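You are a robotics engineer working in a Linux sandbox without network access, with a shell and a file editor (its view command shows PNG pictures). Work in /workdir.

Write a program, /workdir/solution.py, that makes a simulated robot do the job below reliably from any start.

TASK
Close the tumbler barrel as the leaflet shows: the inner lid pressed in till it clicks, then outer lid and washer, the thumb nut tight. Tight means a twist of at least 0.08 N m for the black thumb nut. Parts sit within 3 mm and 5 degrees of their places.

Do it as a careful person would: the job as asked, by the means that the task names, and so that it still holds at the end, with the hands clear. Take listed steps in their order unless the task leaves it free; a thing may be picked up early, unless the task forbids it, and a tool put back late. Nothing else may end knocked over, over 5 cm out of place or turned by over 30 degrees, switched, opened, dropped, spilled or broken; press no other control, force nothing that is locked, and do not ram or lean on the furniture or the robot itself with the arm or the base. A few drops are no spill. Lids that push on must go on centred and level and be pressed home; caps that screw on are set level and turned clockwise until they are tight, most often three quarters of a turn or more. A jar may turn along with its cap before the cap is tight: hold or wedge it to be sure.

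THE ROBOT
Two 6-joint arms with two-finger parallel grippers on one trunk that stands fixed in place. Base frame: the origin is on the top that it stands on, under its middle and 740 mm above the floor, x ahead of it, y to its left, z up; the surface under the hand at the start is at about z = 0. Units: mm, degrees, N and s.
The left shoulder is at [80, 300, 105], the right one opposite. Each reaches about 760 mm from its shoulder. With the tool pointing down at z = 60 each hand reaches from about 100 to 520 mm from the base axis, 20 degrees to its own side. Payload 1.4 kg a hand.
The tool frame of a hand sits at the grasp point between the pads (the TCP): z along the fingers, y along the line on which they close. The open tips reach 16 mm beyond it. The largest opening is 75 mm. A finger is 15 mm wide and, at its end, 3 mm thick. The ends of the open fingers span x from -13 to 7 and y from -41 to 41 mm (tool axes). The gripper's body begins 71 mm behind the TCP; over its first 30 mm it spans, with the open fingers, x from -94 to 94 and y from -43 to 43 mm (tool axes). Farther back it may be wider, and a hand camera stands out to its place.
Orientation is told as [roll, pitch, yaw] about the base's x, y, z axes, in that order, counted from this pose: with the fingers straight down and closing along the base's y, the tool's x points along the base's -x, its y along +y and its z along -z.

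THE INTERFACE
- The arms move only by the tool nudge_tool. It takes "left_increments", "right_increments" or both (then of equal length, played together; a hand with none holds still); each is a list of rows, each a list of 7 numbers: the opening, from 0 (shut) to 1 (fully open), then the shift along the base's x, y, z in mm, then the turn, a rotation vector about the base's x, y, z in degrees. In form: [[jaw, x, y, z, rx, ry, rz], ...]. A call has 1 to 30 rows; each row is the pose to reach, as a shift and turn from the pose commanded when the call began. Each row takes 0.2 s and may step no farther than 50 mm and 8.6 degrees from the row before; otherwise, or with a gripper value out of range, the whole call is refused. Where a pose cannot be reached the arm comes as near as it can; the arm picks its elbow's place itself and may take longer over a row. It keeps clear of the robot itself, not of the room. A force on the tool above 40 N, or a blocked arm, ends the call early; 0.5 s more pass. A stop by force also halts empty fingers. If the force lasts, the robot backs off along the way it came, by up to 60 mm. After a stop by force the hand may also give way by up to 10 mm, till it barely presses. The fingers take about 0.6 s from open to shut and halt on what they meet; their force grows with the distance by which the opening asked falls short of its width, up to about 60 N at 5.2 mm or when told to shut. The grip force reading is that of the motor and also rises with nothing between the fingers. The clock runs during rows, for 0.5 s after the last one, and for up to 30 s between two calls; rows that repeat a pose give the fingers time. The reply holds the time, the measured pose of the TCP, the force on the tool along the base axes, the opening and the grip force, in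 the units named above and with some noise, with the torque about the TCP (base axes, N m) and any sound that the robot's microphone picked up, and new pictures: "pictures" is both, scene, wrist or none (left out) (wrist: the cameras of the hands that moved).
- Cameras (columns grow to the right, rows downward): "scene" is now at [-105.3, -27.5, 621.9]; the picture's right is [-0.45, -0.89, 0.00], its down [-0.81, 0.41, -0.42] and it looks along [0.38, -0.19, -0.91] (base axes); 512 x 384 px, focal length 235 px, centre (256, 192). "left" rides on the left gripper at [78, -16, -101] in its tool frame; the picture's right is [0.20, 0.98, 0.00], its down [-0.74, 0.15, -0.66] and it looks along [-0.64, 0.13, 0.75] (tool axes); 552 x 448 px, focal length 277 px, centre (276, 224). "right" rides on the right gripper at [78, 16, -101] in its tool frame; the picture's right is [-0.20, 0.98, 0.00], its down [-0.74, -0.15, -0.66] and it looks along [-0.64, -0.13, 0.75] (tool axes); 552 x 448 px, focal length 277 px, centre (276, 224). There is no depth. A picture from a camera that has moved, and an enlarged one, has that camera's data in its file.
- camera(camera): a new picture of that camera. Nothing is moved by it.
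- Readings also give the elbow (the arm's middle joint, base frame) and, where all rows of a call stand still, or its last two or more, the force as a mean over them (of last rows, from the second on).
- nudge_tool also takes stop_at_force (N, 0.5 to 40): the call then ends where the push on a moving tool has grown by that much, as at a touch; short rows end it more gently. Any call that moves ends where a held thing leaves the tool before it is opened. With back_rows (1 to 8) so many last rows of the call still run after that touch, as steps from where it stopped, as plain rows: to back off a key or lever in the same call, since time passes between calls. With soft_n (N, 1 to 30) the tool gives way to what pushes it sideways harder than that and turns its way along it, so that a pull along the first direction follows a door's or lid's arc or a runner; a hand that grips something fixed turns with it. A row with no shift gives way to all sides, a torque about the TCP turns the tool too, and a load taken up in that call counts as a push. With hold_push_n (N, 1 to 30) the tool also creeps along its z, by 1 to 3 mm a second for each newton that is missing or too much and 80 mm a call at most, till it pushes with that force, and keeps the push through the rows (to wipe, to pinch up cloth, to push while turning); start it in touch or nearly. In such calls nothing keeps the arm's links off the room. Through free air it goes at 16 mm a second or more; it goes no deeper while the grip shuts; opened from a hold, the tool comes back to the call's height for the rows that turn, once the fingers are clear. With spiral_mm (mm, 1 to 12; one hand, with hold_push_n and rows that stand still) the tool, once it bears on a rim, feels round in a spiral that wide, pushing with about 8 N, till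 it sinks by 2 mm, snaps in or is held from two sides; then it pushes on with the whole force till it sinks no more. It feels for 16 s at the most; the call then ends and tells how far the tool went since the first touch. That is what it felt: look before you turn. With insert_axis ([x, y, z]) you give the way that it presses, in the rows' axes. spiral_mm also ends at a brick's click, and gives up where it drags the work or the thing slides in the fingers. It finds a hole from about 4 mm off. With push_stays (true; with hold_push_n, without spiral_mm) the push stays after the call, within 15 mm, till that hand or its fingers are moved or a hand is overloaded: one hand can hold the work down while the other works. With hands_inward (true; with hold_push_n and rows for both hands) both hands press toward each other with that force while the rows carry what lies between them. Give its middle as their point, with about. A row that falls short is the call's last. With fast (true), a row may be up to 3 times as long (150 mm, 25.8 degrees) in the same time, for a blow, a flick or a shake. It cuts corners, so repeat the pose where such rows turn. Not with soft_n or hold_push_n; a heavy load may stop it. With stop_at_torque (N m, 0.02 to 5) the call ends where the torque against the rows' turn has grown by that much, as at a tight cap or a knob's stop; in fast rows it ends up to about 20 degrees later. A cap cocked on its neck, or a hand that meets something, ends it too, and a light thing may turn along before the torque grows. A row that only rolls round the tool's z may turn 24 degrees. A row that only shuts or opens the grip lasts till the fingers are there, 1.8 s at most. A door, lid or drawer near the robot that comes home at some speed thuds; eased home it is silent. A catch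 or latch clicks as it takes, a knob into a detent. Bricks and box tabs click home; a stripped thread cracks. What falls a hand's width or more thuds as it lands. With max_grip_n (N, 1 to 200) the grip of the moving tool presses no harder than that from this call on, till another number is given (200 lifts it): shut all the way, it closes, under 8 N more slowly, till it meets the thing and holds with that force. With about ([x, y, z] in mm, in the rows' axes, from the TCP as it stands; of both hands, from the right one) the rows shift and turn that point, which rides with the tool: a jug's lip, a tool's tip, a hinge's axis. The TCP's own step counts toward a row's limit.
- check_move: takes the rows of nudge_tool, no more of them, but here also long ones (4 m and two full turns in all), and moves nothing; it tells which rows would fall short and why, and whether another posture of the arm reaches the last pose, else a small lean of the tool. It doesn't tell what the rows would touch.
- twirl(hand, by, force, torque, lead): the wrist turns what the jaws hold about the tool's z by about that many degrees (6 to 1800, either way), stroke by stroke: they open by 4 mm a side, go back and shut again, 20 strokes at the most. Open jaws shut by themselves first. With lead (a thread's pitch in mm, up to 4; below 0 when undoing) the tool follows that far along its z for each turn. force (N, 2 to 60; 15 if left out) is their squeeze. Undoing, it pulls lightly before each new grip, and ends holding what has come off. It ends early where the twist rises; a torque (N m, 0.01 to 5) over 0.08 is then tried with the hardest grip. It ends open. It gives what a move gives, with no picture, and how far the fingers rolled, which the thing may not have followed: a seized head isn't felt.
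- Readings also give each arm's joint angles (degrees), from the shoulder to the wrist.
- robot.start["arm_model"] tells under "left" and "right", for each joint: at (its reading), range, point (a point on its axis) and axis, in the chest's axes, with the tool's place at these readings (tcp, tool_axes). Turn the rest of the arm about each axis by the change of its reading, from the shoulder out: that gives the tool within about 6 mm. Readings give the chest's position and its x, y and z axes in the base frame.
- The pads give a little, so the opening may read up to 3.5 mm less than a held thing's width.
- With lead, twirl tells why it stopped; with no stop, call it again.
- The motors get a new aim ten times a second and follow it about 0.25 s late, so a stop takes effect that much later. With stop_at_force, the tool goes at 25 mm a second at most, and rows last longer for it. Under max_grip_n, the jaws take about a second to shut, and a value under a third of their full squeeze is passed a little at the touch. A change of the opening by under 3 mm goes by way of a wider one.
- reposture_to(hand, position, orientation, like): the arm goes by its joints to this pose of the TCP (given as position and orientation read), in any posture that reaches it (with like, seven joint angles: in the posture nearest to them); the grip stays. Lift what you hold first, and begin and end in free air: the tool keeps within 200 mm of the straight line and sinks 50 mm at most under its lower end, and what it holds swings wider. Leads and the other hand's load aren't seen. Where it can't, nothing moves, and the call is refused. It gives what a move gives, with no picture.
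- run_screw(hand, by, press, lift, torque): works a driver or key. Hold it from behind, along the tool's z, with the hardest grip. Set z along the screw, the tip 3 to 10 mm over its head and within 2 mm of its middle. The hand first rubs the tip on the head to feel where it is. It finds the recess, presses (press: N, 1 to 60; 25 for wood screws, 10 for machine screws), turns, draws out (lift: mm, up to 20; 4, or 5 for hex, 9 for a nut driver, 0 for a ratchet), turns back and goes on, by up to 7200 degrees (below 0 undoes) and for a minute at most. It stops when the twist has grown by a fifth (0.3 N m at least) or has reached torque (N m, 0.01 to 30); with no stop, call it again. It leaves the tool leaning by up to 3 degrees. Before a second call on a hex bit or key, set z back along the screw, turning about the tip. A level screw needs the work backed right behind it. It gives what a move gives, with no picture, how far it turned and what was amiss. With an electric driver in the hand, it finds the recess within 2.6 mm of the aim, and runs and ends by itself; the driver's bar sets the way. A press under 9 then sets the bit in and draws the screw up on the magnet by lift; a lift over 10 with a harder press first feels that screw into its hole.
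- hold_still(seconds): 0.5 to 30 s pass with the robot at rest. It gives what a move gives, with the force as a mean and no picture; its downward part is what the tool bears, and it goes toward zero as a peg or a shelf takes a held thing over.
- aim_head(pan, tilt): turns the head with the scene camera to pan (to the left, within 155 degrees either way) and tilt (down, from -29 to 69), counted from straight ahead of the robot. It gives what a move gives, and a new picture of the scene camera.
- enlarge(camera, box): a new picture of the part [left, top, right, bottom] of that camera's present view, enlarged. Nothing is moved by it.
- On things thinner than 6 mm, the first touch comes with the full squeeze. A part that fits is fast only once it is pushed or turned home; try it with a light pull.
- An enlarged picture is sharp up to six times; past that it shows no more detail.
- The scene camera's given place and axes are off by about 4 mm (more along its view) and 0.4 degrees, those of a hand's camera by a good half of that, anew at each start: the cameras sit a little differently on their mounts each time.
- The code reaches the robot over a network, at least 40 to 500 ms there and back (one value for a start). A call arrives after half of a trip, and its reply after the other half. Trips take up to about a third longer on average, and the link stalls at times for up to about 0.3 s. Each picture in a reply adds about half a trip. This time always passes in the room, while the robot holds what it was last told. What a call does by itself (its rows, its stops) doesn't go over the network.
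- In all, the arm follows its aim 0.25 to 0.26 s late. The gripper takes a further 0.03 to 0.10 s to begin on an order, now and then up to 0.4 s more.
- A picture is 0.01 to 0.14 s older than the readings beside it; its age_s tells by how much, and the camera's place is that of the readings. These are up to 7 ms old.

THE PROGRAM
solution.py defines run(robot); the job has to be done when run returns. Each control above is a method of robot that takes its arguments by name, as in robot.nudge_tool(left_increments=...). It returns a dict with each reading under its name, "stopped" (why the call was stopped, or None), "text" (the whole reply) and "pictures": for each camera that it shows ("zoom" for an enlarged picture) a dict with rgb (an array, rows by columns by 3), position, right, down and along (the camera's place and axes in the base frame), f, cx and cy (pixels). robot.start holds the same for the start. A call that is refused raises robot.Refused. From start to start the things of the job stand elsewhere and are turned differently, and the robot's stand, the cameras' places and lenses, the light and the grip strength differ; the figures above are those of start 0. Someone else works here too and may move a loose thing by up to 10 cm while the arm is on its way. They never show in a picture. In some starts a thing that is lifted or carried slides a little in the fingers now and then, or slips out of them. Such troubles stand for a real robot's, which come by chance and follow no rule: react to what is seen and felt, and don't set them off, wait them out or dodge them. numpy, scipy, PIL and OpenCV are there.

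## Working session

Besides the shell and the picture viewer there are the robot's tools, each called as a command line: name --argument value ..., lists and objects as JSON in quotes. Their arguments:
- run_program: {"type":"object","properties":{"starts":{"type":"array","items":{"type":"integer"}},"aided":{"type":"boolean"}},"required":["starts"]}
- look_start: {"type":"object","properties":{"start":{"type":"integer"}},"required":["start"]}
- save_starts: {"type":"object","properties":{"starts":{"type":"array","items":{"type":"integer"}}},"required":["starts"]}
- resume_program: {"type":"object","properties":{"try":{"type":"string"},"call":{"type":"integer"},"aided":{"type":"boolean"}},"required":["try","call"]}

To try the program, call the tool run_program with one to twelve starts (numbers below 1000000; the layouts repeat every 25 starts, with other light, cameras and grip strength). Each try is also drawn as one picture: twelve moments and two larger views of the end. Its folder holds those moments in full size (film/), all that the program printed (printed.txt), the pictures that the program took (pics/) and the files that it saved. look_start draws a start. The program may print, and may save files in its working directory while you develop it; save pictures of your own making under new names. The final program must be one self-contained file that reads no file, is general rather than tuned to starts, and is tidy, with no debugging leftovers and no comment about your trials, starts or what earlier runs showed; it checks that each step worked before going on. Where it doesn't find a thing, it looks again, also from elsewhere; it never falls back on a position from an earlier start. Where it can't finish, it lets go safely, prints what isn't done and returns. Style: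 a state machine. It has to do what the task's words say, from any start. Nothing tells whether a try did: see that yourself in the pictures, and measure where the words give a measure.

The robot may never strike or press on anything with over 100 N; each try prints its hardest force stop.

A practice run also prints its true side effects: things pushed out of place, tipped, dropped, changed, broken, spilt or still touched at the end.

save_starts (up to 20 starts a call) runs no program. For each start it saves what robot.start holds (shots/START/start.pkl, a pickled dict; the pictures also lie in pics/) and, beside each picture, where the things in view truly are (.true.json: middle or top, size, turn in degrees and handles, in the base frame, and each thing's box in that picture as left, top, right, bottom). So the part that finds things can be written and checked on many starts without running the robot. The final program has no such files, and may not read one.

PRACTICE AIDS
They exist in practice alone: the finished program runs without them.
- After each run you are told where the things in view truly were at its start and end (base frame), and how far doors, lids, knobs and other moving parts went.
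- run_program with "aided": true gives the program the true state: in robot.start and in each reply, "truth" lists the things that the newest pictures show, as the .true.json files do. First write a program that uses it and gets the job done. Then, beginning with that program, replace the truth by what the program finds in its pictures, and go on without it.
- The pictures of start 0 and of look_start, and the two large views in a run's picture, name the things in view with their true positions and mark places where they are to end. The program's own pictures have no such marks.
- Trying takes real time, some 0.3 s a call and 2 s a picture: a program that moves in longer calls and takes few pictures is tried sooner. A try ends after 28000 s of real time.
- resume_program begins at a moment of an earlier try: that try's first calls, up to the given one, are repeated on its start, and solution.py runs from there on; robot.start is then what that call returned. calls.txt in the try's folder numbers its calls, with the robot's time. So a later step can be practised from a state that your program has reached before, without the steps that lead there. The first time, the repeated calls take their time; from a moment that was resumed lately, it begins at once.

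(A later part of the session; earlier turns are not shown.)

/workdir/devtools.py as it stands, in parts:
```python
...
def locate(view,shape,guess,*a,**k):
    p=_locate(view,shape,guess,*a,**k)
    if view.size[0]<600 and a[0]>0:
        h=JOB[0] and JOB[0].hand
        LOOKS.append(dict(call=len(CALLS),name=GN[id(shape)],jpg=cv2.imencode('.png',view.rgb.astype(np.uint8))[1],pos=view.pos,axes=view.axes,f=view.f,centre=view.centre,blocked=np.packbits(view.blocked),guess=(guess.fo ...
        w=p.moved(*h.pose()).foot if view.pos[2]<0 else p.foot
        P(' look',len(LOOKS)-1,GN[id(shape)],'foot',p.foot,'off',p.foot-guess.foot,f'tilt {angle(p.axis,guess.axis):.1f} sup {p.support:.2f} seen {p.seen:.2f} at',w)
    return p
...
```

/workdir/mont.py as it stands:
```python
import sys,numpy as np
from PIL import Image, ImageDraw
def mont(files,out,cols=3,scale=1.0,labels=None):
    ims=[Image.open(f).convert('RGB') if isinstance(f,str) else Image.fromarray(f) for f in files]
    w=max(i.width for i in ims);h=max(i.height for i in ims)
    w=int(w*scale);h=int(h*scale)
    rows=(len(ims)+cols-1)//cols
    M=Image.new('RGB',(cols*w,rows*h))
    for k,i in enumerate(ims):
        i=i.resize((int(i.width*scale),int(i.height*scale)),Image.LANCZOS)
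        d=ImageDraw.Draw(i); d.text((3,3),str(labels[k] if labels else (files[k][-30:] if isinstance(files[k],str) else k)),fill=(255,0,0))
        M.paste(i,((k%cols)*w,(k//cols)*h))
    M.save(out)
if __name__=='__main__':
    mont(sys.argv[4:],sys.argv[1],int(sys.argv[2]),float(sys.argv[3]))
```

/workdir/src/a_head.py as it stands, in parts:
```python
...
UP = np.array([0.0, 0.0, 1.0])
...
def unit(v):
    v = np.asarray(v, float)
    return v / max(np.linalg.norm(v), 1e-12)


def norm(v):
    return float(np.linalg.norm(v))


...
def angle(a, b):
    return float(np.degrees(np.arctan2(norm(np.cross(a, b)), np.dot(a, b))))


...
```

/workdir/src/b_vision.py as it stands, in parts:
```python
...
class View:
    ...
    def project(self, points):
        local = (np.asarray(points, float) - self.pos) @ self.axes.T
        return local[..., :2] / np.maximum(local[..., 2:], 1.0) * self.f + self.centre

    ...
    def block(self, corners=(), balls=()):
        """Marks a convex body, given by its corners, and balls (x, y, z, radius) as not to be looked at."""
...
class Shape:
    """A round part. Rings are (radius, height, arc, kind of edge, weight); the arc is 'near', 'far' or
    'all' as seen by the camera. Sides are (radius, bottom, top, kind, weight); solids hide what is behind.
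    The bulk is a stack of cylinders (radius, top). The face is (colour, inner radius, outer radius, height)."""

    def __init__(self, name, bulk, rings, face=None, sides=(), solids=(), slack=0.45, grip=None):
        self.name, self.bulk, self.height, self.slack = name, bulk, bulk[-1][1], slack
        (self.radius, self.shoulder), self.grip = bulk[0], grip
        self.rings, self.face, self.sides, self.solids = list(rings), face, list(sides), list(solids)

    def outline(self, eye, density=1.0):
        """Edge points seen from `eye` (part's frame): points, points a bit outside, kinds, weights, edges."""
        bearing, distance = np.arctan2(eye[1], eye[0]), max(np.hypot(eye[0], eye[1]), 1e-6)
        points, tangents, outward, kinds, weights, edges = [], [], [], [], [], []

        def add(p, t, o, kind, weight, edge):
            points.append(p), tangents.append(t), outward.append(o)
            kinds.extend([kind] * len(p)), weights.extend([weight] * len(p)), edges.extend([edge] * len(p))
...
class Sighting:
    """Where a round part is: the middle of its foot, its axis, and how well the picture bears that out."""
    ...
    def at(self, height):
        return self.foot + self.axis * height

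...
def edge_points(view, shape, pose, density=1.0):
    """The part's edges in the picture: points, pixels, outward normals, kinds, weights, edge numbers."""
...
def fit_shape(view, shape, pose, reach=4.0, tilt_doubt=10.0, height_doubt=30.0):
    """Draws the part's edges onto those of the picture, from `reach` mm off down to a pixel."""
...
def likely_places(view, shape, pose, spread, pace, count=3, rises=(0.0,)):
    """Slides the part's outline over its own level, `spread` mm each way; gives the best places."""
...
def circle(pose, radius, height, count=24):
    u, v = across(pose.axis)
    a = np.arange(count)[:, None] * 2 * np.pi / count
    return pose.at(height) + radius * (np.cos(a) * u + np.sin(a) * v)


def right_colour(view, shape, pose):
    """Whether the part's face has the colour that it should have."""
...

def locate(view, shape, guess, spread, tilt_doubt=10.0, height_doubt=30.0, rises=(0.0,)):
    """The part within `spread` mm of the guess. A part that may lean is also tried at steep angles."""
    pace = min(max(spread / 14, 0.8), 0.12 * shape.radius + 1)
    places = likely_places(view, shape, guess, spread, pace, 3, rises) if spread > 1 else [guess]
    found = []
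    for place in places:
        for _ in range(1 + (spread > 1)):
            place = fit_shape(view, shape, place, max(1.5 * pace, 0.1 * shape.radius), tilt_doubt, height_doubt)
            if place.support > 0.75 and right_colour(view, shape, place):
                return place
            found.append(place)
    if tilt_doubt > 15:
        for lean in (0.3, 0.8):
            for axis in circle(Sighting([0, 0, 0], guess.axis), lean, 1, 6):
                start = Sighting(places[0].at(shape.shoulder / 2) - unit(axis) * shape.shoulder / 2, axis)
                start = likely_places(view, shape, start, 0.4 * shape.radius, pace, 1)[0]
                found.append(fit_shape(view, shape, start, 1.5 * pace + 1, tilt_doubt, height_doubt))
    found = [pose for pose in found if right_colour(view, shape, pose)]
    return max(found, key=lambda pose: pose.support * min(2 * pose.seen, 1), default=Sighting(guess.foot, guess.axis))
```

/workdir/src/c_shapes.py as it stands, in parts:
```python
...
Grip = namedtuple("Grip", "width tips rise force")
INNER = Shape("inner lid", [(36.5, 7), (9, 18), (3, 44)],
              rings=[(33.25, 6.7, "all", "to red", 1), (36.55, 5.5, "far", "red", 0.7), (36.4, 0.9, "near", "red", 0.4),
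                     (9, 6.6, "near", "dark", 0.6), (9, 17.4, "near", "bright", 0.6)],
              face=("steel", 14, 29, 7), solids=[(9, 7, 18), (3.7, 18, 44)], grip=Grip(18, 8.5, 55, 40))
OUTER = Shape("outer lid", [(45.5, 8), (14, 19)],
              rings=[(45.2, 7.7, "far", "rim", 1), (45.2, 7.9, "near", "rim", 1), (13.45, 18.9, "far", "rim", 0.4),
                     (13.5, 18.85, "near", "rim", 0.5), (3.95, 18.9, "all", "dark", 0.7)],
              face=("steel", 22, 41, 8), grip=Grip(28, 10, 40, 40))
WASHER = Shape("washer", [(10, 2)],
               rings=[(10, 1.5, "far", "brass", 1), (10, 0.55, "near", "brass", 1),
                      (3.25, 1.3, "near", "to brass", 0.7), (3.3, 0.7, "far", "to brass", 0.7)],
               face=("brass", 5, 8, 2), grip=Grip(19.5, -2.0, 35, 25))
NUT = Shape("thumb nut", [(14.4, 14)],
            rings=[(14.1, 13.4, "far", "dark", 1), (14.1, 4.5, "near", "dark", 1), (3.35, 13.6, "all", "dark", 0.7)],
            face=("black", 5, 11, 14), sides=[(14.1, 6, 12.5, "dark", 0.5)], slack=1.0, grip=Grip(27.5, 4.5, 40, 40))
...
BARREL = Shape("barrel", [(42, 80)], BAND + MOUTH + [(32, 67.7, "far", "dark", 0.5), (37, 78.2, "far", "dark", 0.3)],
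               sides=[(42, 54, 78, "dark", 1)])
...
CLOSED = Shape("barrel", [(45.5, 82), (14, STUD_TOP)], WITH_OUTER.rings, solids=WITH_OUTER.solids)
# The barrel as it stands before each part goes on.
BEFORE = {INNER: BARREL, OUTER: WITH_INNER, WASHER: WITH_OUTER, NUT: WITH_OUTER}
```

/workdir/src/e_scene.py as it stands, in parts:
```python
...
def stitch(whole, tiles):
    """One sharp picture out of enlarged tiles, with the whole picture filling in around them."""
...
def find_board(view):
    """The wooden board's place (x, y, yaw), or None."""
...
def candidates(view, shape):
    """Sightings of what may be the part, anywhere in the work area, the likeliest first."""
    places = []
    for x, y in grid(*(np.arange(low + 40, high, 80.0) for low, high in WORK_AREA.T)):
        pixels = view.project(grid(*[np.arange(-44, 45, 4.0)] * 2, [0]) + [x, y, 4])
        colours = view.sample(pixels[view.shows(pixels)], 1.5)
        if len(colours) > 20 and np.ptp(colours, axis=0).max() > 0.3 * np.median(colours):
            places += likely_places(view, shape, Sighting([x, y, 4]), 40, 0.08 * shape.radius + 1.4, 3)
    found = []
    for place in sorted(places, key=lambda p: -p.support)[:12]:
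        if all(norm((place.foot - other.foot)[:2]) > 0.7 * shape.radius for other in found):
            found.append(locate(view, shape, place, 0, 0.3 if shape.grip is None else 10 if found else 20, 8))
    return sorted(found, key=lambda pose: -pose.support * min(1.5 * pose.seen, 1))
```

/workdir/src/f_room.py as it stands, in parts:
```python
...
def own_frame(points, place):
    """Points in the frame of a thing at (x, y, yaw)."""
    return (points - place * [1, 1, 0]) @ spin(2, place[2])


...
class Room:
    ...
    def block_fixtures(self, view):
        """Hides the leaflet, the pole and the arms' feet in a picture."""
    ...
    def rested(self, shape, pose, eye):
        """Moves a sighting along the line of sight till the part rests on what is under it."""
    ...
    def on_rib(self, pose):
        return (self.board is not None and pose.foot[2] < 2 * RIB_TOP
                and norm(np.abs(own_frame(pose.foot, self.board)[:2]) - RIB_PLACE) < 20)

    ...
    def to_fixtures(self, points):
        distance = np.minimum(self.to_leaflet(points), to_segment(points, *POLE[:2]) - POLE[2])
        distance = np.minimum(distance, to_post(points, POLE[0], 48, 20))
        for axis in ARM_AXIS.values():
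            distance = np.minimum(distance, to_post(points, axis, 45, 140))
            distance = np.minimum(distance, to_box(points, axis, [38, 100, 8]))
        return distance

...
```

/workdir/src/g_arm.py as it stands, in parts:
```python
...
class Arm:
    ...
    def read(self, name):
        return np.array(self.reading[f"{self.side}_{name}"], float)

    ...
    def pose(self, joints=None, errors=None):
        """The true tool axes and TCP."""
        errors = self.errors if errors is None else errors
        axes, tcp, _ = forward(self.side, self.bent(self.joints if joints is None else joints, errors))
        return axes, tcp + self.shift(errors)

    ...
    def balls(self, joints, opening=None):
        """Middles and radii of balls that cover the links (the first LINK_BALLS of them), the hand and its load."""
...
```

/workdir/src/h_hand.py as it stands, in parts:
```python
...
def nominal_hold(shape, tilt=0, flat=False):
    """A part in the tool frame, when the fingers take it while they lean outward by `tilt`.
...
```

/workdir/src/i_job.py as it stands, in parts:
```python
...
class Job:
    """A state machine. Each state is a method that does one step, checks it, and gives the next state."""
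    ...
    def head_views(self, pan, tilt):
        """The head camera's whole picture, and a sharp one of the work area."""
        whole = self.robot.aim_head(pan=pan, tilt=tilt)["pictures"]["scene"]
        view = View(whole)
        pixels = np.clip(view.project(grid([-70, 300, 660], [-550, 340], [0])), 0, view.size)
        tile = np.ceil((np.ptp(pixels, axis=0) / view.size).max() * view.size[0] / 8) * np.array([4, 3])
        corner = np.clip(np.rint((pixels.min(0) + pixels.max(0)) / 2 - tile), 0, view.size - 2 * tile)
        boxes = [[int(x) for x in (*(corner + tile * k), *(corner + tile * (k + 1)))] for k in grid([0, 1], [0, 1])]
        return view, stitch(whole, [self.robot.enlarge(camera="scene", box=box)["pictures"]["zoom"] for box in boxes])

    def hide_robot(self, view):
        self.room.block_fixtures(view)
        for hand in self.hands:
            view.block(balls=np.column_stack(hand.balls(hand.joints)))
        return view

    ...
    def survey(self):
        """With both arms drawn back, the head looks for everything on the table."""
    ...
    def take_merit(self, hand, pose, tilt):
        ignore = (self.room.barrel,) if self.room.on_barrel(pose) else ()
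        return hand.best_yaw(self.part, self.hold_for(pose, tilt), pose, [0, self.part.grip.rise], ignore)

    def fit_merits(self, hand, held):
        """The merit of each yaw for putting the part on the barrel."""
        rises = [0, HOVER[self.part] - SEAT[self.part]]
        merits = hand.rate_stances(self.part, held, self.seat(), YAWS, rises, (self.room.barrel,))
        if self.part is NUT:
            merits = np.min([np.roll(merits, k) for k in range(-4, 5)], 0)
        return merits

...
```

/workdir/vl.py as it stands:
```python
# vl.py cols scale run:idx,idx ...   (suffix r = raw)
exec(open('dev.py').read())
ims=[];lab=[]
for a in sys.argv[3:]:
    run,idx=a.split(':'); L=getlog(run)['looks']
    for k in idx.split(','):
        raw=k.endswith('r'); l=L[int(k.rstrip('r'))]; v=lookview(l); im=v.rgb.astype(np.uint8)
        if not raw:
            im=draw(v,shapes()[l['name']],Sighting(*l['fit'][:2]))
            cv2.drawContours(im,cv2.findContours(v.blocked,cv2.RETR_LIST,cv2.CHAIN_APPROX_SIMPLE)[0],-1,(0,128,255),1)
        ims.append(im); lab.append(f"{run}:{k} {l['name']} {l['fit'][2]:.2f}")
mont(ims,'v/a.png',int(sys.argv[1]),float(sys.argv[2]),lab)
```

```bash
cd /workdir; cat dev.py | head -40; cat > off.py <<'EOF'
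# offline loading of job snapshots
import pickle,glob,sys,os,io,zlib,base64
import numpy as np
src=''.join(open(f).read() for f in sorted(glob.glob('/workdir/src/[a-z]_*.py')))
exec(compile(src,'lib','exec'),globals())
np.set_printoptions(precision=2,suppress=True,linewidth=200)
class FakeRobot:
    Refused=Exception
def load(run,call):
    L=pickle.load(open(f'/workdir/runs/{run}/log.pkl','rb'))
    S=[s for s in L['snaps'] if s[0]==call][0]
    reading=[c[2] for c in L['calls'][:call] if 'left_position' in c[2]][-1]
    class Un(pickle.Unpickler):
        def persistent_load(s,k): return FakeRobot if k=='robot' else reading if k=='reading' else np.zeros(k[1],k[2]) if isinstance(k,tuple) else globals()[k]
        def find_class(s,m,n): return globals()[n] if n in globals() and m not in ('numpy','builtins') and not m.startswith('numpy') else super().find_class(m,n)
    job=Un(io.BytesIO(zlib.decompress(base64.b64decode(S[2])))).load()
    for h in job.hands: h.reading=reading
    return job,L
def truth(L,call,name):
    o=None
    for c in L['calls'][:call]:
        for t in c[2].get('truth') or []:
            if t['name']==name: o=t
    return o
EOF
cat > t16.py <<'EOF'
from off import *
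for run,call in (('014_start3',113),('014_start9',115),('014_start11',107),('014_start13',115),('014_start20',98),('014_start20',145)):
    job,L=load(run,call)
    p=job.room.parts[WASHER]
    print(run,p.foot,p.axis,p.support,job.room.on_rib(p),own_frame(p.foot,job.room.board), job.room.board)
    names={t['name'] for c in L['calls'] for t in c[2].get('truth') or []}
    w=[n for n in names if 'washer' in n]
    print([ (truth(L,call,n)['centre'],truth(L,call,n)['tilt']) for n in w])
    for h in job.hands:
        print(h.side,h.ready,job.fit_merits(h,nominal_hold(WASHER)).max(),[job.take_merit(h,p,t) for t in (0,12,20)])
EOF
python3 t16.py
```

```text
import pickle,glob,json,sys,os,time
for f in sorted(glob.glob('/workdir/src/[a-z]_*.py')): exec(compile(open(f).read(),f,'exec'))
from mont import mont
def draw(view,shape,pose,col=(0,255,0),img=None):
    im=view.rgb.astype(np.uint8).copy() if img is None else img
    _,px,n,k,w,e=edge_points(view,shape,pose,0.7)
    for p in px:
        cv2.circle(im,(int(p[0]*16),int(p[1]*16)),14,col,-1,cv2.LINE_AA,4)
    return im
def loadpic(f):
    p=json.load(open(f.replace('.png','.json'))); p['rgb']=cv2.imread(f)[:,:,::-1].copy(); return p
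np.set_printoptions(precision=2,suppress=True,linewidth=170)
def shapes(): return {**{s.name:s for s in reversed(list(globals().values())) if isinstance(s,Shape)},**{k:s for k,s in globals().items() if isinstance(s,Shape)}}
def lookview(l):
    rgb=cv2.imdecode(l['jpg'],1); v=View(dict(rgb=rgb,position=l['pos'],right=l['axes'][0],down=l['axes'][1],along=l['axes'][2],f=l['f'],cx=l['centre'][0]+.5,cy=l['centre'][1]+.5))
    v.blocked=np.unpackbits(l['blocked'])[:v.blocked.size].reshape(v.blocked.shape); return v
def getlog(run): return pickle.load(open(f'/workdir/runs/{run}/log.pkl','rb'))
014_start3 [ 680.93 -522.07    5.54] [ 0.33 -0.53  0.78] 0.5840581646262135 False [-421.69 -185.71    5.54] [ 298.4  -265.2   122.35]
[([227.0, -254.0, 18.0], 0)]
left False 38.38248954504763 [(np.float64(-180.0), np.float64(-inf)), (np.float64(-180.0), np.float64(-inf)), (np.float64(-180.0), np.float64(-inf))]
right True 47.955136855098644 [(np.float64(-180.0), np.float64(-inf)), (np.float64(-180.0), np.float64(-inf)), (np.float64(-180.0), np.float64(-inf))]
014_start9 [ 696.19 -551.43    4.82] [ 0.25 -0.49  0.83] 0.6413279071697476 False [-464.2  -101.73    4.82] [ 298.5  -291.3   134.45]
[([232.0, -298.0, 18.0], 0)]
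left False 34.33433660280744 [(np.float64(-180.0), np.float64(-inf)), (np.float64(-180.0), np.float64(-inf)), (np.float64(-180.0), np.float64(-inf))]
right True 45.37891789134382 [(np.float64(-180.0), np.float64(-inf)), (np.float64(-180.0), np.float64(-inf)), (np.float64(-180.0), np.float64(-inf))]
014_start11 [193.72  79.6    7.9 ] [0.6  0.67 0.45] 0.6861500557939265 False [ 297.5  -270.26    7.9 ] [ 315.9  -303.3   149.95]
[([240.0, -333.0, 18.0], 0)]
left False 33.57734699055597 [(np.float64(-180.0), np.float64(-inf)), (np.float64(-180.0), np.float64(-inf)), (np.float64(-180.0), np.float64(-inf))]
right True 43.53765509224589 [(np.float64(-180.0), np.float64(-inf)), (np.float64(-180.0), np.float64(-inf)), (np.float64(-180.0), np.float64(-inf))]
014_start13 [132.54 156.11   7.11] [0.61 0.54 0.59] 0.6267891555713836 False [ 314.22 -244.91    7.11] [ 260.7 -221.1  146.7]
[([192.0, -243.0, 18.0], 0)]
left False 34.040770266066275 [(np.float64(-180.0), np.float64(-inf)), (np.float64(-180.0), np.float64(-inf)), (np.float64(-180.0), np.float64(-inf))]
right True 44.39183573703193 [(np.float64(-180.0), np.float64(-inf)), (np.float64(-180.0), np.float64(-inf)), (np.float64(-180.0), np.float64(-inf))]
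014_start20 [350.1  230.03   6.62] [ 0.75 -0.04  0.66] 0.6014556688925677 False [ 301.13 -186.49    6.62] [185.9  -83.8   94.15]
[([122.0, -33.0, 18.0], 0)]
left True 44.16537447585692 [(np.float64(-180.0), np.float64(-inf)), (np.float64(-180.0), np.float64(-inf)), (np.float64(-180.0), np.float64(-inf))]
right False -inf [(np.float64(-180.0), np.float64(-inf)), (np.float64(-180.0), np.float64(-inf)), (np.float64(-180.0), np.float64(-inf))]
014_start20 [ 162.82 -369.78    3.85] [ 0.02 -0.44  0.9 ] 0.6507653913302119 False [-283.56   43.71    3.85] [185.9  -83.8   94.15]
[([122.0, -33.0, 18.0], 0)]
left True 44.16537447585692 [(np.float64(-180.0), np.float64(-inf)), (np.float64(-180.0), np.float64(-inf)), (np.float64(-180.0), np.float64(-inf))]
right False -inf [(np.float64(-90.0), np.float64(39.26714339329981)), (np.float64(-90.0), np.float64(46.47269164777807)), (np.float64(-84.0), np.float64(47.267480694534825))]
```

```bash
cd /workdir; ls runs/014_start3/pics | head -20; ls runs/014_start3/pics | wc -l; cat t14b.py | head -50; cat vg.py; cat mont.py
```

```text
000_left.json
000_left.png
000_right.json
000_right.png
000_scene.json
000_scene.png
006_scene.json
006_scene.png
007_zoom.json
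007_zoom.png
008_zoom.json
008_zoom.png
009_zoom.json
009_zoom.png
010_zoom.json
010_zoom.png
011_zoom.json
011_zoom.png
013_zoom.json
013_zoom.png
758
exec(open('dev.py').read())
NAMES={'tumbler barrel':BARREL,'inner lid':INNER,'outer lid':OUTER,'black thumb nut':NUT,'brass washer':WASHER}
class R: pass
for i in map(int,sys.argv[1:]):
    S=pickle.load(open(f'runs/009_start{i}/survey.pkl','rb')); v=stitch(S['base'],S['tiles'])
    r=R(); r.start=pickle.load(open(f'shots/{i}/start.pkl','rb'))
    T={}
    for k in (i,i+25):
        if k<40: T.update({o['name']:o for o in json.load(open(f'shots/{k}/pics/000_scene.true.json'))['things']})
    T.update({o['name']:o for o in S['truth']})
    room=Room(); room.leaflet=S['leaflet']; room.block_fixtures(v)
    for s,q in zip(('left','right'),S['joints']):
        a=Arm(r,s,room); a.opening=4; p,rad=a.balls(q); v.block(balls=np.column_stack([p,rad]))
    t0=time.time(); room.board=find_board(v); b=T['lid board']
    out=f"{i} board {(room.board-[*b['centre'][:2],b['yaw']%180]).round()}"
    im=np.clip(v.rgb*(1-.4*v.blocked[...,None]),0,255).astype(np.uint8)
    for n,sh in NAMES.items():
        C=candidates(v,sh); p=room.rested(sh,C[0],v.pos); im=draw(v,sh,p,img=im)
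        e=(p.at(sh.height/2)-T[n]['centre']).round() if n in T else p.foot.round()
        out+="".join(f" {n[-9:]} {c.foot.round()} {c.support:.2f} {c.seen:.2f};" for c in C[1:3] if c.support>.55)
        if p.support>.5: v.block(np.concatenate([circle(p,sh.radius,z) for z in (0,sh.bulk[0][1])]))
    print(out,round(time.time()-t0,1)); cv2.imwrite(f'v/s{i}.png',im[:,:,::-1])
# like vl.py with gamma boost
exec(open('dev.py').read())
ims=[];lab=[]
for a in sys.argv[3:]:
    run,idx=a.split(':'); L=getlog(run)['looks']
    for k in idx.split(','):
        l=L[int(k.rstrip('rn'))]; v=lookview(l); im=(255*(v.rgb/255)**0.45).astype(np.uint8); sh=shapes()[l['name']]; p=Sighting(*l['fit'][:2]); s=l['fit'][2]
        if k.endswith('n'): p=locate(v,sh,Sighting(*l['guess']),*l['args']); s=p.support
        if not k.endswith('r'): im=draw(v,sh,p,img=np.ascontiguousarray(im))
        ims.append(im); lab.append(f"{run}:{k} {l['name']} {s:.2f}")
mont(ims,'v/a.png',int(sys.argv[1]),float(sys.argv[2]),lab)
import sys,numpy as np
from PIL import Image, ImageDraw
def mont(files,out,cols=3,scale=1.0,labels=None):
    ims=[Image.open(f).convert('RGB') if isinstance(f,str) else Image.fromarray(f) for f in files]
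    w=max(i.width for i in ims);h=max(i.height for i in ims)
    w=int(w*scale);h=int(h*scale)
    rows=(len(ims)+cols-1)//cols
    M=Image.new('RGB',(cols*w,rows*h))
    for k,i in enumerate(ims):
        i=i.resize((int(i.width*scale),int(i.height*scale)),Image.LANCZOS)
        d=ImageDraw.Draw(i); d.text((3,3),str(labels[k] if labels else (files[k][-30:] if isinstance(files[k],str) else k)),fill=(255,0,0))
        M.paste(i,((k%cols)*w,(k//cols)*h))
    M.save(out)
if __name__=='__main__':
    mont(sys.argv[4:],sys.argv[1],int(sys.argv[2]),float(sys.argv[3]))
```

```bash
cd /workdir; cat > sv.py <<'EOF'
# survey pictures of runs -> (view, room, truth)
from off import *
import json,cv2,time
from mont import mont
def loadpic(f):
    p=json.load(open(f.replace('.png','.json'))); p['rgb']=cv2.imread(f)[:,:,::-1].copy(); return p
def draw(view,shape,pose,col=(0,255,0),img=None):
    im=view.rgb.astype(np.uint8).copy() if img is None else img
    _,px,n,k,w,e=edge_points(view,shape,pose,0.7)
    for p in px: cv2.circle(im,(int(p[0]*16),int(p[1]*16)),8,col,-1,cv2.LINE_AA,4)
    return im
def surveys():
    for d in sorted(glob.glob('runs/*/log.pkl')):
        run=d.split('/')[1]
        if run<'013': continue
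        L=pickle.load(open(d,'rb'))
        k=[i for i,c in enumerate(L['calls']) if c[0]=='aim_head'][0]+1
        if not os.path.exists(f'runs/{run}/pics/{k+4:03d}_zoom.png'): continue
        v=stitch(loadpic(f'runs/{run}/pics/{k:03d}_scene.png'),[loadpic(f'runs/{run}/pics/{k+j:03d}_zoom.png') for j in range(1,5)])
        job,_=load(run,L['snaps'][1][0]); job.hide_robot(v)
        T={}
        for c in L['calls'][:k+5]:
            for t in c[2].get('truth') or []: T[t['name']]=t
        yield run,v,job,T
if __name__=='__main__':
    ims=[];lab=[]
    for run,v,job,T in surveys():
        if run<'014': continue
        room=job.room
        for sh in (BARREL,INNER,OUTER,NUT):
            if sh in room.parts: v.block(np.concatenate([circle(room.parts[sh], r + 2, z) for r, top in sh.bulk for z in (0, top)]))
        c=T['brass washer']['centre']
        C=candidates(v,WASHER)
        print(run,c,[(p.foot.round().tolist(),round(p.support,2),round(p.seen,2)) for p in C[:5]])
        p=locate(v,WASHER,Sighting(np.array(c)-[0,0,1]),8,10,8); print('   local',p.foot,p.axis,p.support,p.seen, likely_places(v,WASHER,Sighting([c[0],c[1],4]),40,2.2,3)[0].support)
        x,y=v.project(c).astype(int); im=np.clip(v.rgb*(1-.4*v.blocked[...,None]),0,255).astype(np.uint8)
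        ims.append(cv2.resize(im[y-50:y+50,x-60:x+60],None,fx=3,fy=3)); lab.append(run)
    mont(ims,'v/a.png',3,1,lab)
EOF
python3 sv.py
```

```text
Traceback (most recent call last):
  File "/workdir/sv.py", line 27, in <module>
    for run,v,job,T in surveys():
                       ~~~~~~~^^
  File "/workdir/sv.py", line 19, in surveys
    v=stitch(loadpic(f'runs/{run}/pics/{k:03d}_scene.png'),[loadpic(f'runs/{run}/pics/{k+j:03d}_zoom.png') for j in range(1,5)])
             ~~~~~~~^^^^^^^^^^^^^^^^^^^^^^^^^^^^^^^^^^^^^^
  File "/workdir/sv.py", line 6, in loadpic
    p=json.load(open(f.replace('.png','.json'))); p['rgb']=cv2.imread(f)[:,:,::-1].copy(); return p
                ~~~~^^^^^^^^^^^^^^^^^^^^^^^^^^^
FileNotFoundError: [Errno 2] No such file or directory: 'runs/013_start11/pics/005_scene.json'
```

View /workdir/v/a.png

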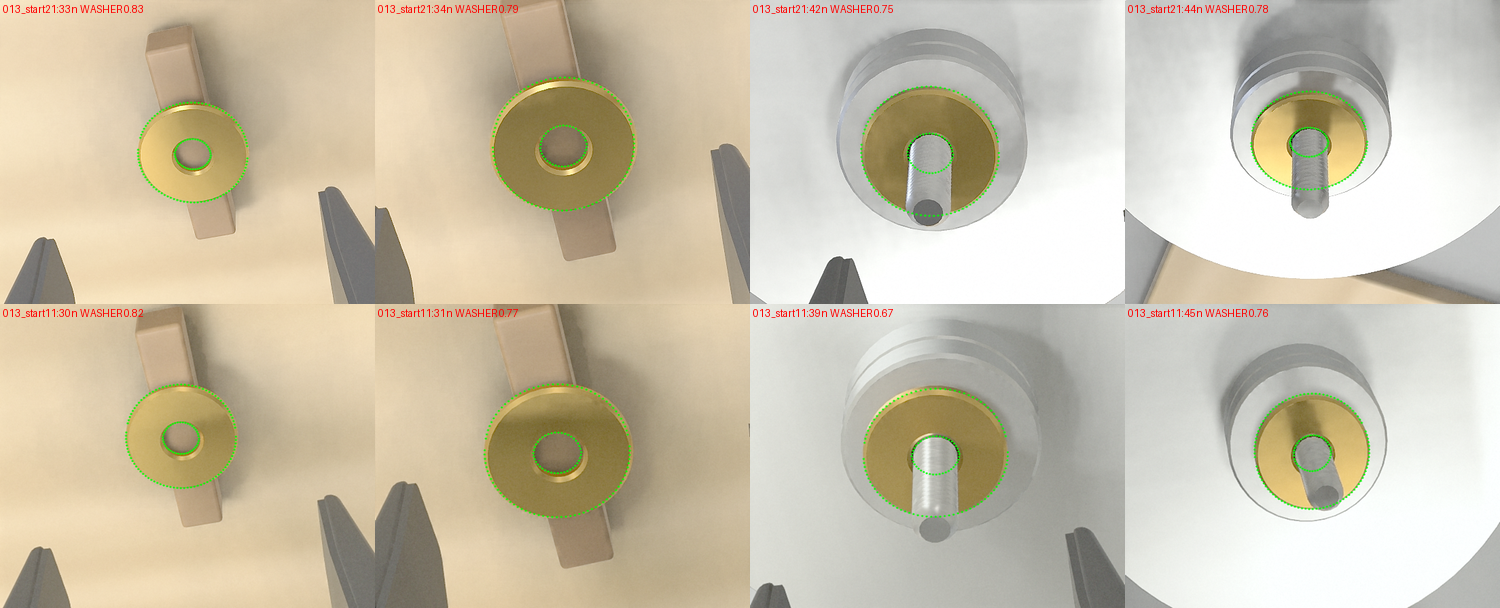

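```bash
cd /workdir; python3 - <<'EOF'
s=open('sv.py').read()
s=s.replace("""        if not os.path.exists(f'runs/{run}/pics/{k+4:03d}_zoom.png'): continue
        v=stitch(loadpic(f'runs/{run}/pics/{k:03d}_scene.png'),[loadpic(f'runs/{run}/pics/{k+j:03d}_zoom.png') for j in range(1,5)])
""","""        sc=sorted(glob.glob(f'runs/{run}/pics/*_scene.png'))
        if len(sc)<2: continue
        n=int(sc[1].split('/')[-1][:3])
        v=stitch(loadpic(sc[1]),[loadpic(f'runs/{run}/pics/{n+j:03d}_zoom.png') for j in range(1,5)])
""")
open('sv.py','w').write(s)
EOF
python3 sv.py
```

```text
014_start11 [240.0, -333.0, 18.0] [([198.0, 88.0, 4.0], 0.6, np.float64(0.33)), ([150.0, -388.0, 4.0], 0.47, np.float64(0.37)), ([336.0, -380.0, 4.0], 0.94, np.float64(0.18)), ([235.0, -193.0, 4.0], 0.76, np.float64(0.22)), ([233.0, -186.0, 4.0], 0.65, np.float64(0.25))]
   local [ 238.43 -325.57   17.7 ] [-0.22 -0.27  0.94] 0.5035311296855984 1.0 0.26883236897685775
014_start13 [192.0, -243.0, 18.0] [([190.0, -241.0, 4.0], 0.52, np.float64(1.0)), ([137.0, 163.0, 4.0], 0.66, np.float64(0.35)), ([82.0, -206.0, 4.0], 0.7, np.float64(0.25)), ([15.0, 33.0, 4.0], 0.64, np.float64(0.23)), ([313.0, -49.0, 4.0], 0.67, np.float64(0.19))]
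   local [ 184.37 -236.3    16.73] [ 0.02 -0.02  1.  ] 0.5162119171486295 1.0 0.34475536291585795
014_start20 [122.0, -33.0, 18.0] [([66.0, 73.0, 9.0], 0.72, np.float64(0.36)), ([359.0, 219.0, 4.0], 0.55, np.float64(0.25)), ([89.0, -212.0, 4.0], 0.7, np.float64(0.19)), ([355.0, 4.0, 4.0], 0.79, np.float64(0.17)), ([71.0, 89.0, 4.0], 0.66, np.float64(0.2))]
   local [120.57 -37.51  16.84] [0.05 0.   1.  ] 0.44718537462847735 1.0 0.2140553844583703
014_start21 [414.0, -198.0, 18.0] [([467.0, -292.0, 5.0], 0.99, np.float64(0.34)), ([468.0, -292.0, 5.0], 0.95, np.float64(0.32)), ([329.0, -129.0, 4.0], 0.72, np.float64(0.25)), ([343.0, -104.0, 4.0], 0.9, np.float64(0.19)), ([35.0, -210.0, 4.0], 0.89, np.float64(0.14))]
   local [ 409.54 -196.09   23.44] [-0.22  0.07  0.97] 0.697140783830709 1.0 0.3236984566705835
014_start3 [227.0, -254.0, 18.0] [([700.0, -543.0, 3.0], 0.65, np.float64(1.0)), ([680.0, -559.0, 4.0], 0.55, np.float64(1.0)), ([256.0, -158.0, 4.0], 0.75, np.float64(0.23)), ([36.0, -208.0, 4.0], 0.77, np.float64(0.2)), ([84.0, -208.0, 4.0], 0.81, np.float64(0.18))]
   local [ 221.68 -250.72   15.86] [ 0.08 -0.06  1.  ] 0.4625903810261361 1.0 0.34859154681352217
014_start9 [232.0, -298.0, 18.0] [([705.0, -561.0, 2.0], 0.63, np.float64(1.0)), ([157.0, 99.0, 4.0], 0.56, np.float64(0.34)), ([76.0, -207.0, 4.0], 0.71, np.float64(0.22)), ([75.0, 209.0, 4.0], 0.73, np.float64(0.19)), ([294.0, -143.0, 4.0], 0.6, np.float64(0.21))]
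   local [ 231.8  -295.89   16.74] [ 0.08 -0.05  1.  ] 0.32715903304057875 1.0 0.34316675252182854
```

View /workdir/v/a.png

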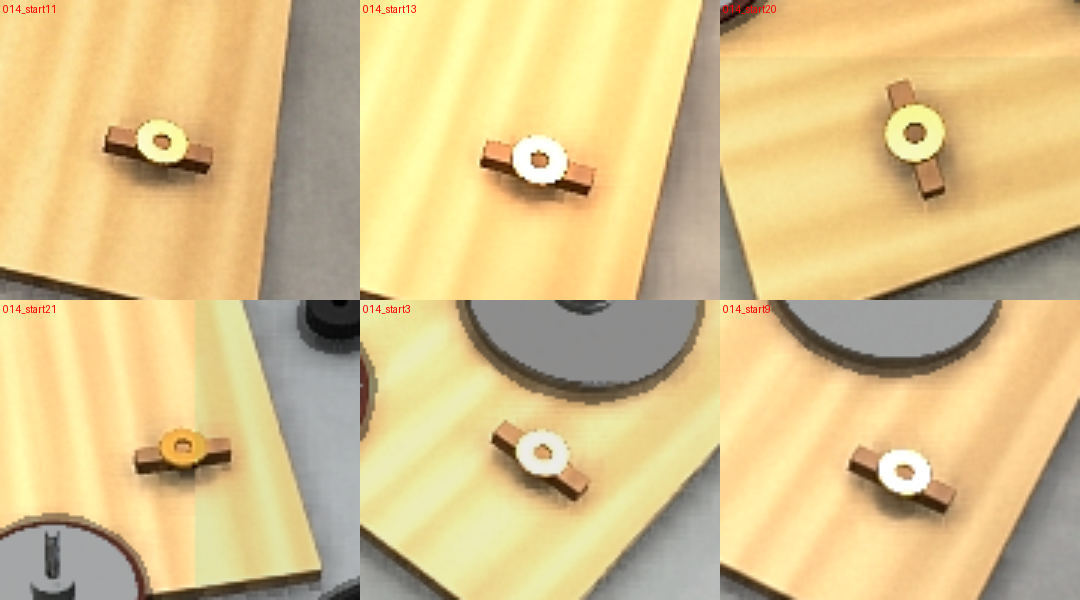

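```bash
cd /workdir; python3 - <<'EOF'
import re
s=open('src/b_vision.py').read()
s=s.replace('''    The bulk is a stack of cylinders (radius, top). The face is (colour, inner radius, outer radius, height)."""

    def __init__(self, name, bulk, rings, face=None, sides=(), solids=(), slack=0.45, grip=None):
        self.name, self.bulk, self.height, self.slack = name, bulk, bulk[-1][1], slack
''','''    The bulk is a stack of cylinders (radius, top). The face is (colour, inner radius, outer radius, height).
    Gleam gives the rings of a part whose face mirrors the light."""

    def __init__(self, name, bulk, rings, face=None, sides=(), solids=(), slack=0.45, grip=None, gleam=None):
        self.name, self.bulk, self.slack = name, bulk, slack
        self.looks = [self] + ([Shape(name, bulk, gleam, face)] if gleam else [])
''')
s=s.replace('''def locate(view, shape, guess, spread, tilt_doubt=10.0, height_doubt=30.0, rises=(0.0,)):
    """The part within `spread` mm of the guess. A part that may lean is also tried at steep angles."""
    pace = min(max(spread / 14, 0.8), 0.12 * shape.radius + 1)
    places = likely_places(view, shape, guess, spread, pace, 3, rises) if spread > 1 else [guess]
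    found = []
    for place in places:
        for _ in range(1 + (spread > 1)):
            place = fit_shape(view, shape, place, max(1.5 * pace, 0.1 * shape.radius), tilt_doubt, height_doubt)
            if place.support > 0.75 and right_colour(view, shape, place):
                return place
            found.append(place)
''','''def locate(view, shape, guess, spread, tilt_doubt=10.0, height_doubt=30.0, rises=(0.0,)):
    """The part within `spread` mm of the guess. A part that may lean is also tried at steep angles."""
    pace = min(max(spread / 14, 0.8), 0.12 * shape.radius + 1)
    found = []
    for look in shape.looks:
        for place in likely_places(view, look, guess, spread, pace, 3, rises) if spread > 1 else [guess]:
            for _ in range(1 + (spread > 1)):
                place = fit_shape(view, look, place, max(1.5 * pace, 0.1 * shape.radius), tilt_doubt, height_doubt)
                if place.support > 0.75 and right_colour(view, shape, place):
                    return place
                found.append(place)
    middle = max(found, key=lambda pose: pose.support).at(shape.shoulder / 2)
''')
s=s.replace('''start = Sighting(places[0].at(shape.shoulder / 2) - unit(axis) * shape.shoulder / 2, axis)''','''start = Sighting(middle - unit(axis) * shape.shoulder / 2, axis)''')
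open('src/b_vision.py','w').write(s)
s=open('src/c_shapes.py').read()
s=s.replace('''               face=("brass", 5, 8, 2), grip=Grip(19.5, -2.0, 35, 25))''','''               gleam=[(9.4, 2, "all", "bright", 1), (3.8, 2, "all", "dark", 1)],
               face=("brass", 5, 8, 2), grip=Grip(19.5, -2.0, 35, 25))''')
s=re.sub(r"# The barrel as it stands before each part goes on.\nBEFORE.*\n","",s)
open('src/c_shapes.py','w').write(s)
s=open('src/e_scene.py').read()
s=s.replace('''            places += likely_places(view, shape, Sighting([x, y, 4]), 40, 0.08 * shape.radius + 1.4, 3)
''','''            for look in shape.looks:
                places += likely_places(view, look, Sighting([x, y, 4]), 40, 0.08 * shape.radius + 1.4, 3)
''')
open('src/e_scene.py','w').write(s)
EOF
grep -n "\.height" src/*.py | head; cat >> sv.py <<'EOF'
EOF
cat > sv2.py <<'EOF'
from sv import *
NAMES={'tumbler barrel':BARREL,'inner lid':INNER,'outer lid':OUTER,'black thumb nut':NUT,'brass washer':WASHER}
class R: pass
def old():
    for d in sorted(glob.glob('runs/009_start*')):
        i=int(d.split('start')[1]); S=pickle.load(open(f'{d}/survey.pkl','rb')); v=stitch(S['base'],S['tiles'])
        r=R(); r.start=pickle.load(open(f'shots/{i}/start.pkl','rb')); T={}
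        for k in (i,i+25):
            if k<40: T.update({o['name']:o for o in json.load(open(f'shots/{k}/pics/000_scene.true.json'))['things']})
        T.update({o['name']:o for o in S['truth']})
        job=Job(r); room=job.room; room.leaflet=S['leaflet']; room.block_fixtures(v)
        for a,q in zip(job.hands,S['joints']):
            a.opening=4; p,rad=a.balls(q); v.block(balls=np.column_stack([p,rad]))
        room.board=find_board(v)
        yield d[5:],v,job,T
import itertools
if __name__=='__main__':
  for run,v,job,T in itertools.chain(surveys(),old()):
    if len(sys.argv)>1 and not any(a in run for a in sys.argv[1:]): continue
    room=job.room; out=run; t0=time.time()
    for n,sh in NAMES.items():
        C=[c for c in candidates(v,sh) if room.to_fixtures(c.at(10))>0]; p=room.rested(sh,C[0],v.pos)
        e=(p.at(sh.bulk[-1][1]/2)-T[n]['centre']).round() if n in T else p.foot.round()
        out+=f" | {n[-6:]} {norm(e):.0f} {p.support:.2f}/{p.seen:.1f}"+(f' t{angle(p.axis,UP):.0f}' if sh is WASHER else '')+"".join(f" ({c.support:.2f}/{c.seen:.1f})" for c in C[1:2] if c.support>.55 and c.seen>.5)
        if p.support>.5: v.block(np.concatenate([circle(p,r+2,z) for r,top in sh.bulk for z in (0,top)]))
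    print(out,round(time.time()-t0,1),flush=True)
EOF
python3 sv2.py
```

```text
013_start11 | barrel 8 0.88/1.0 | er lid 9 0.84/1.0 | er lid 8 0.84/1.0 | mb nut 8 0.92/1.0 | washer 9 0.85/1.0 t5 9.1
013_start20 | barrel 10 0.89/1.0 | er lid 7 0.89/1.0 | er lid 5 0.85/1.0 | mb nut 9 0.92/1.0 | washer 7 0.92/1.0 t2 8.6
013_start21 | barrel 2 0.87/1.0 | er lid 2 0.77/1.0 | er lid 2 0.84/1.0 | mb nut 2 0.90/1.0 | washer 109 0.99/0.3 t18 6.1
013_start3 | barrel 1 0.85/1.0 | er lid 1 0.83/1.0 | er lid 3 0.79/1.0 | mb nut 4 0.88/1.0 | washer 554 0.69/1.0 t5 (0.60/1.0) 6.5
013_start9 | barrel 8 0.85/1.0 | er lid 9 0.79/1.0 | er lid 10 0.82/1.0 | mb nut 9 0.89/1.0 | washer 9 0.80/1.0 t8 (0.69/1.0) 8.4
014_start11 | barrel 8 0.88/1.0 | er lid 9 0.85/1.0 | er lid 8 0.84/1.0 | mb nut 8 0.91/1.0 | washer 9 0.88/1.0 t4 7.5
014_start13 | barrel 3 0.86/0.9 | er lid 4 0.86/1.0 | er lid 4 0.83/1.0 | mb nut 2 0.95/1.0 | washer 4 0.84/1.0 t6 8.0
014_start20 | barrel 10 0.90/1.0 | er lid 7 0.89/1.0 | er lid 4 0.85/1.0 | mb nut 9 0.90/1.0 (0.61/0.5) | washer 7 0.94/1.0 t3 7.3
014_start21 | barrel 2 0.86/1.0 | er lid 2 0.77/1.0 | er lid 2 0.84/1.0 | mb nut 2 0.91/1.0 | washer 109 0.96/0.4 t20 6.9
014_start3 | barrel 1 0.86/1.0 | er lid 1 0.83/1.0 | er lid 3 0.78/1.0 | mb nut 4 0.86/1.0 | washer 558 0.65/1.0 t3 (0.55/1.0) 9.2
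014_start9 | barrel 8 0.85/1.0 | er lid 9 0.79/1.0 | er lid 10 0.82/1.0 | mb nut 9 0.91/1.0 | washer 9 0.81/1.0 t8 (0.63/1.0) 10.1
009_start0 | barrel 8 0.79/1.0 | er lid 6 0.75/1.0 | er lid 6 0.79/1.0 | mb nut 7 0.92/1.0 | washer 6 0.75/1.0 t9 9.2
009_start1 | barrel 8 0.84/1.0 | er lid 9 0.88/1.0 | er lid 9 0.85/1.0 | mb nut 7 0.94/1.0 | washer 8 0.86/1.0 t8 10.0
009_start10 | barrel 4 0.82/1.0 | er lid 3 0.76/1.0 | er lid 2 0.86/1.0 | mb nut 1 0.90/1.0 (0.90/1.0) | washer 437 0.80/1.0 t8 9.0
009_start13 | barrel 3 0.84/0.9 | er lid 4 0.86/1.0 | er lid 4 0.81/1.0 | mb nut 2 0.96/1.0 | washer 307 0.86/1.0 t6 9.2
009_start16 | barrel 5 0.84/1.0 | er lid 4 0.91/1.0 | er lid 3 0.78/1.0 | mb nut 5 0.89/1.0 (0.89/1.0) | washer 5 0.84/1.0 t13 10.2
009_start19 | barrel 3 0.71/1.0 | er lid 6 0.68/1.0 | er lid 8 0.83/1.0 | mb nut 4 0.87/1.0 (0.55/0.5) | washer 7 0.60/1.0 t14 9.2
009_start2 | barrel 5 0.87/1.0 | er lid 5 0.81/1.0 | er lid 6 0.84/1.0 | mb nut 7 0.90/1.0 | washer 6 0.80/1.0 t5 10.2
009_start22 | barrel 4 0.83/1.0 | er lid 4 0.81/1.0 | er lid 5 0.83/1.0 | mb nut 5 0.82/1.0 | washer 4 0.57/1.0 t13 (0.67/0.5) 11.4
009_start23 | barrel 2 0.84/1.0 | er lid 1 0.89/1.0 | er lid 1 0.79/1.0 | mb nut 4 0.87/1.0 | washer 116 0.85/1.0 t10 10.8
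009_start4 | barrel 8 0.85/1.0 | er lid 6 0.87/1.0 | er lid 6 0.82/1.0 | mb nut 9 0.89/1.0 (0.89/1.0) | washer 6 0.91/1.0 t5 10.4
009_start5 | barrel 1 0.79/1.0 | er lid 1 0.91/1.0 | er lid 2 0.79/1.0 | mb nut 3 0.87/1.0 | washer 1 0.75/1.0 t6 9.0
009_start6 | barrel 10 0.88/1.0 | er lid 11 0.81/1.0 | er lid 11 0.69/1.0 | mb nut 13 0.93/1.0 | washer 11 0.87/1.0 t4 (0.62/1.0) 10.0
```

```bash
cd /workdir; cat > sv3.py <<'EOF'
from sv2 import *
ims=[];lab=[]
for run,v,job,T in itertools.chain(surveys(),old()):
    if not any(run==a for a in sys.argv[1:]): continue
    room=job.room
    for n,sh in NAMES.items():
        C=[c for c in candidates(v,sh) if room.to_fixtures(c.at(10))>0]; p=room.rested(sh,C[0],v.pos)
        if sh is not WASHER: v.block(np.concatenate([circle(p,r+2,z) for r,top in sh.bulk for z in (0,top)]))
    im=np.clip(v.rgb*(1-.4*v.blocked[...,None]),0,255).astype(np.uint8)
    c=np.array(T['brass washer']['centre']); q=locate(v,WASHER,Sighting(c-UP),12,10,8)
    print(run,c,p.foot,p.support,'true',q.foot,q.support,[round(likely_places(v,l,Sighting([c[0],c[1],4]),40,2.2,3)[0].support,2) for l in WASHER.looks],[round(likely_places(v,l,Sighting([c[0],c[1],17]),40,2.2,3)[0].support,2) for l in WASHER.looks])
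    for pt in (p.foot,c):
        x,y=v.project(pt).astype(int); big=cv2.copyMakeBorder(im,60,60,60,60,0)
        ims.append(cv2.resize(big[y+20:y+100,x+10:x+110],None,fx=2.5,fy=2.5)); lab.append(run)
mont(ims,'v/a.png',4,1,lab)
EOF
python3 sv3.py 014_start21 014_start3 009_start10 009_start13 009_start23 009_start22
```

```text
014_start21 [ 414. -198.   18.] [ 468.11 -292.66    2.97] 0.9585027020584238 true [ 409.55 -196.1    23.42] 0.6962188815242173 [0.32, 0.38] [0.34, 0.37]
014_start3 [ 227. -254.   18.] [ 703.25 -544.71    0.51] 0.6521765472785422 true [ 221.79 -250.71   15.74] 0.4637506626608891 [0.35, 0.89] [0.34, 0.85]Traceback (most recent call last):
  File "/workdir/sv3.py", line 10, in <module>
    c=np.array(T['brass washer']['centre']); q=locate(v,WASHER,Sighting(c-UP),12,10,8)
               ~^^^^^^^^^^^^^^^^
KeyError: 'brass washer'
```

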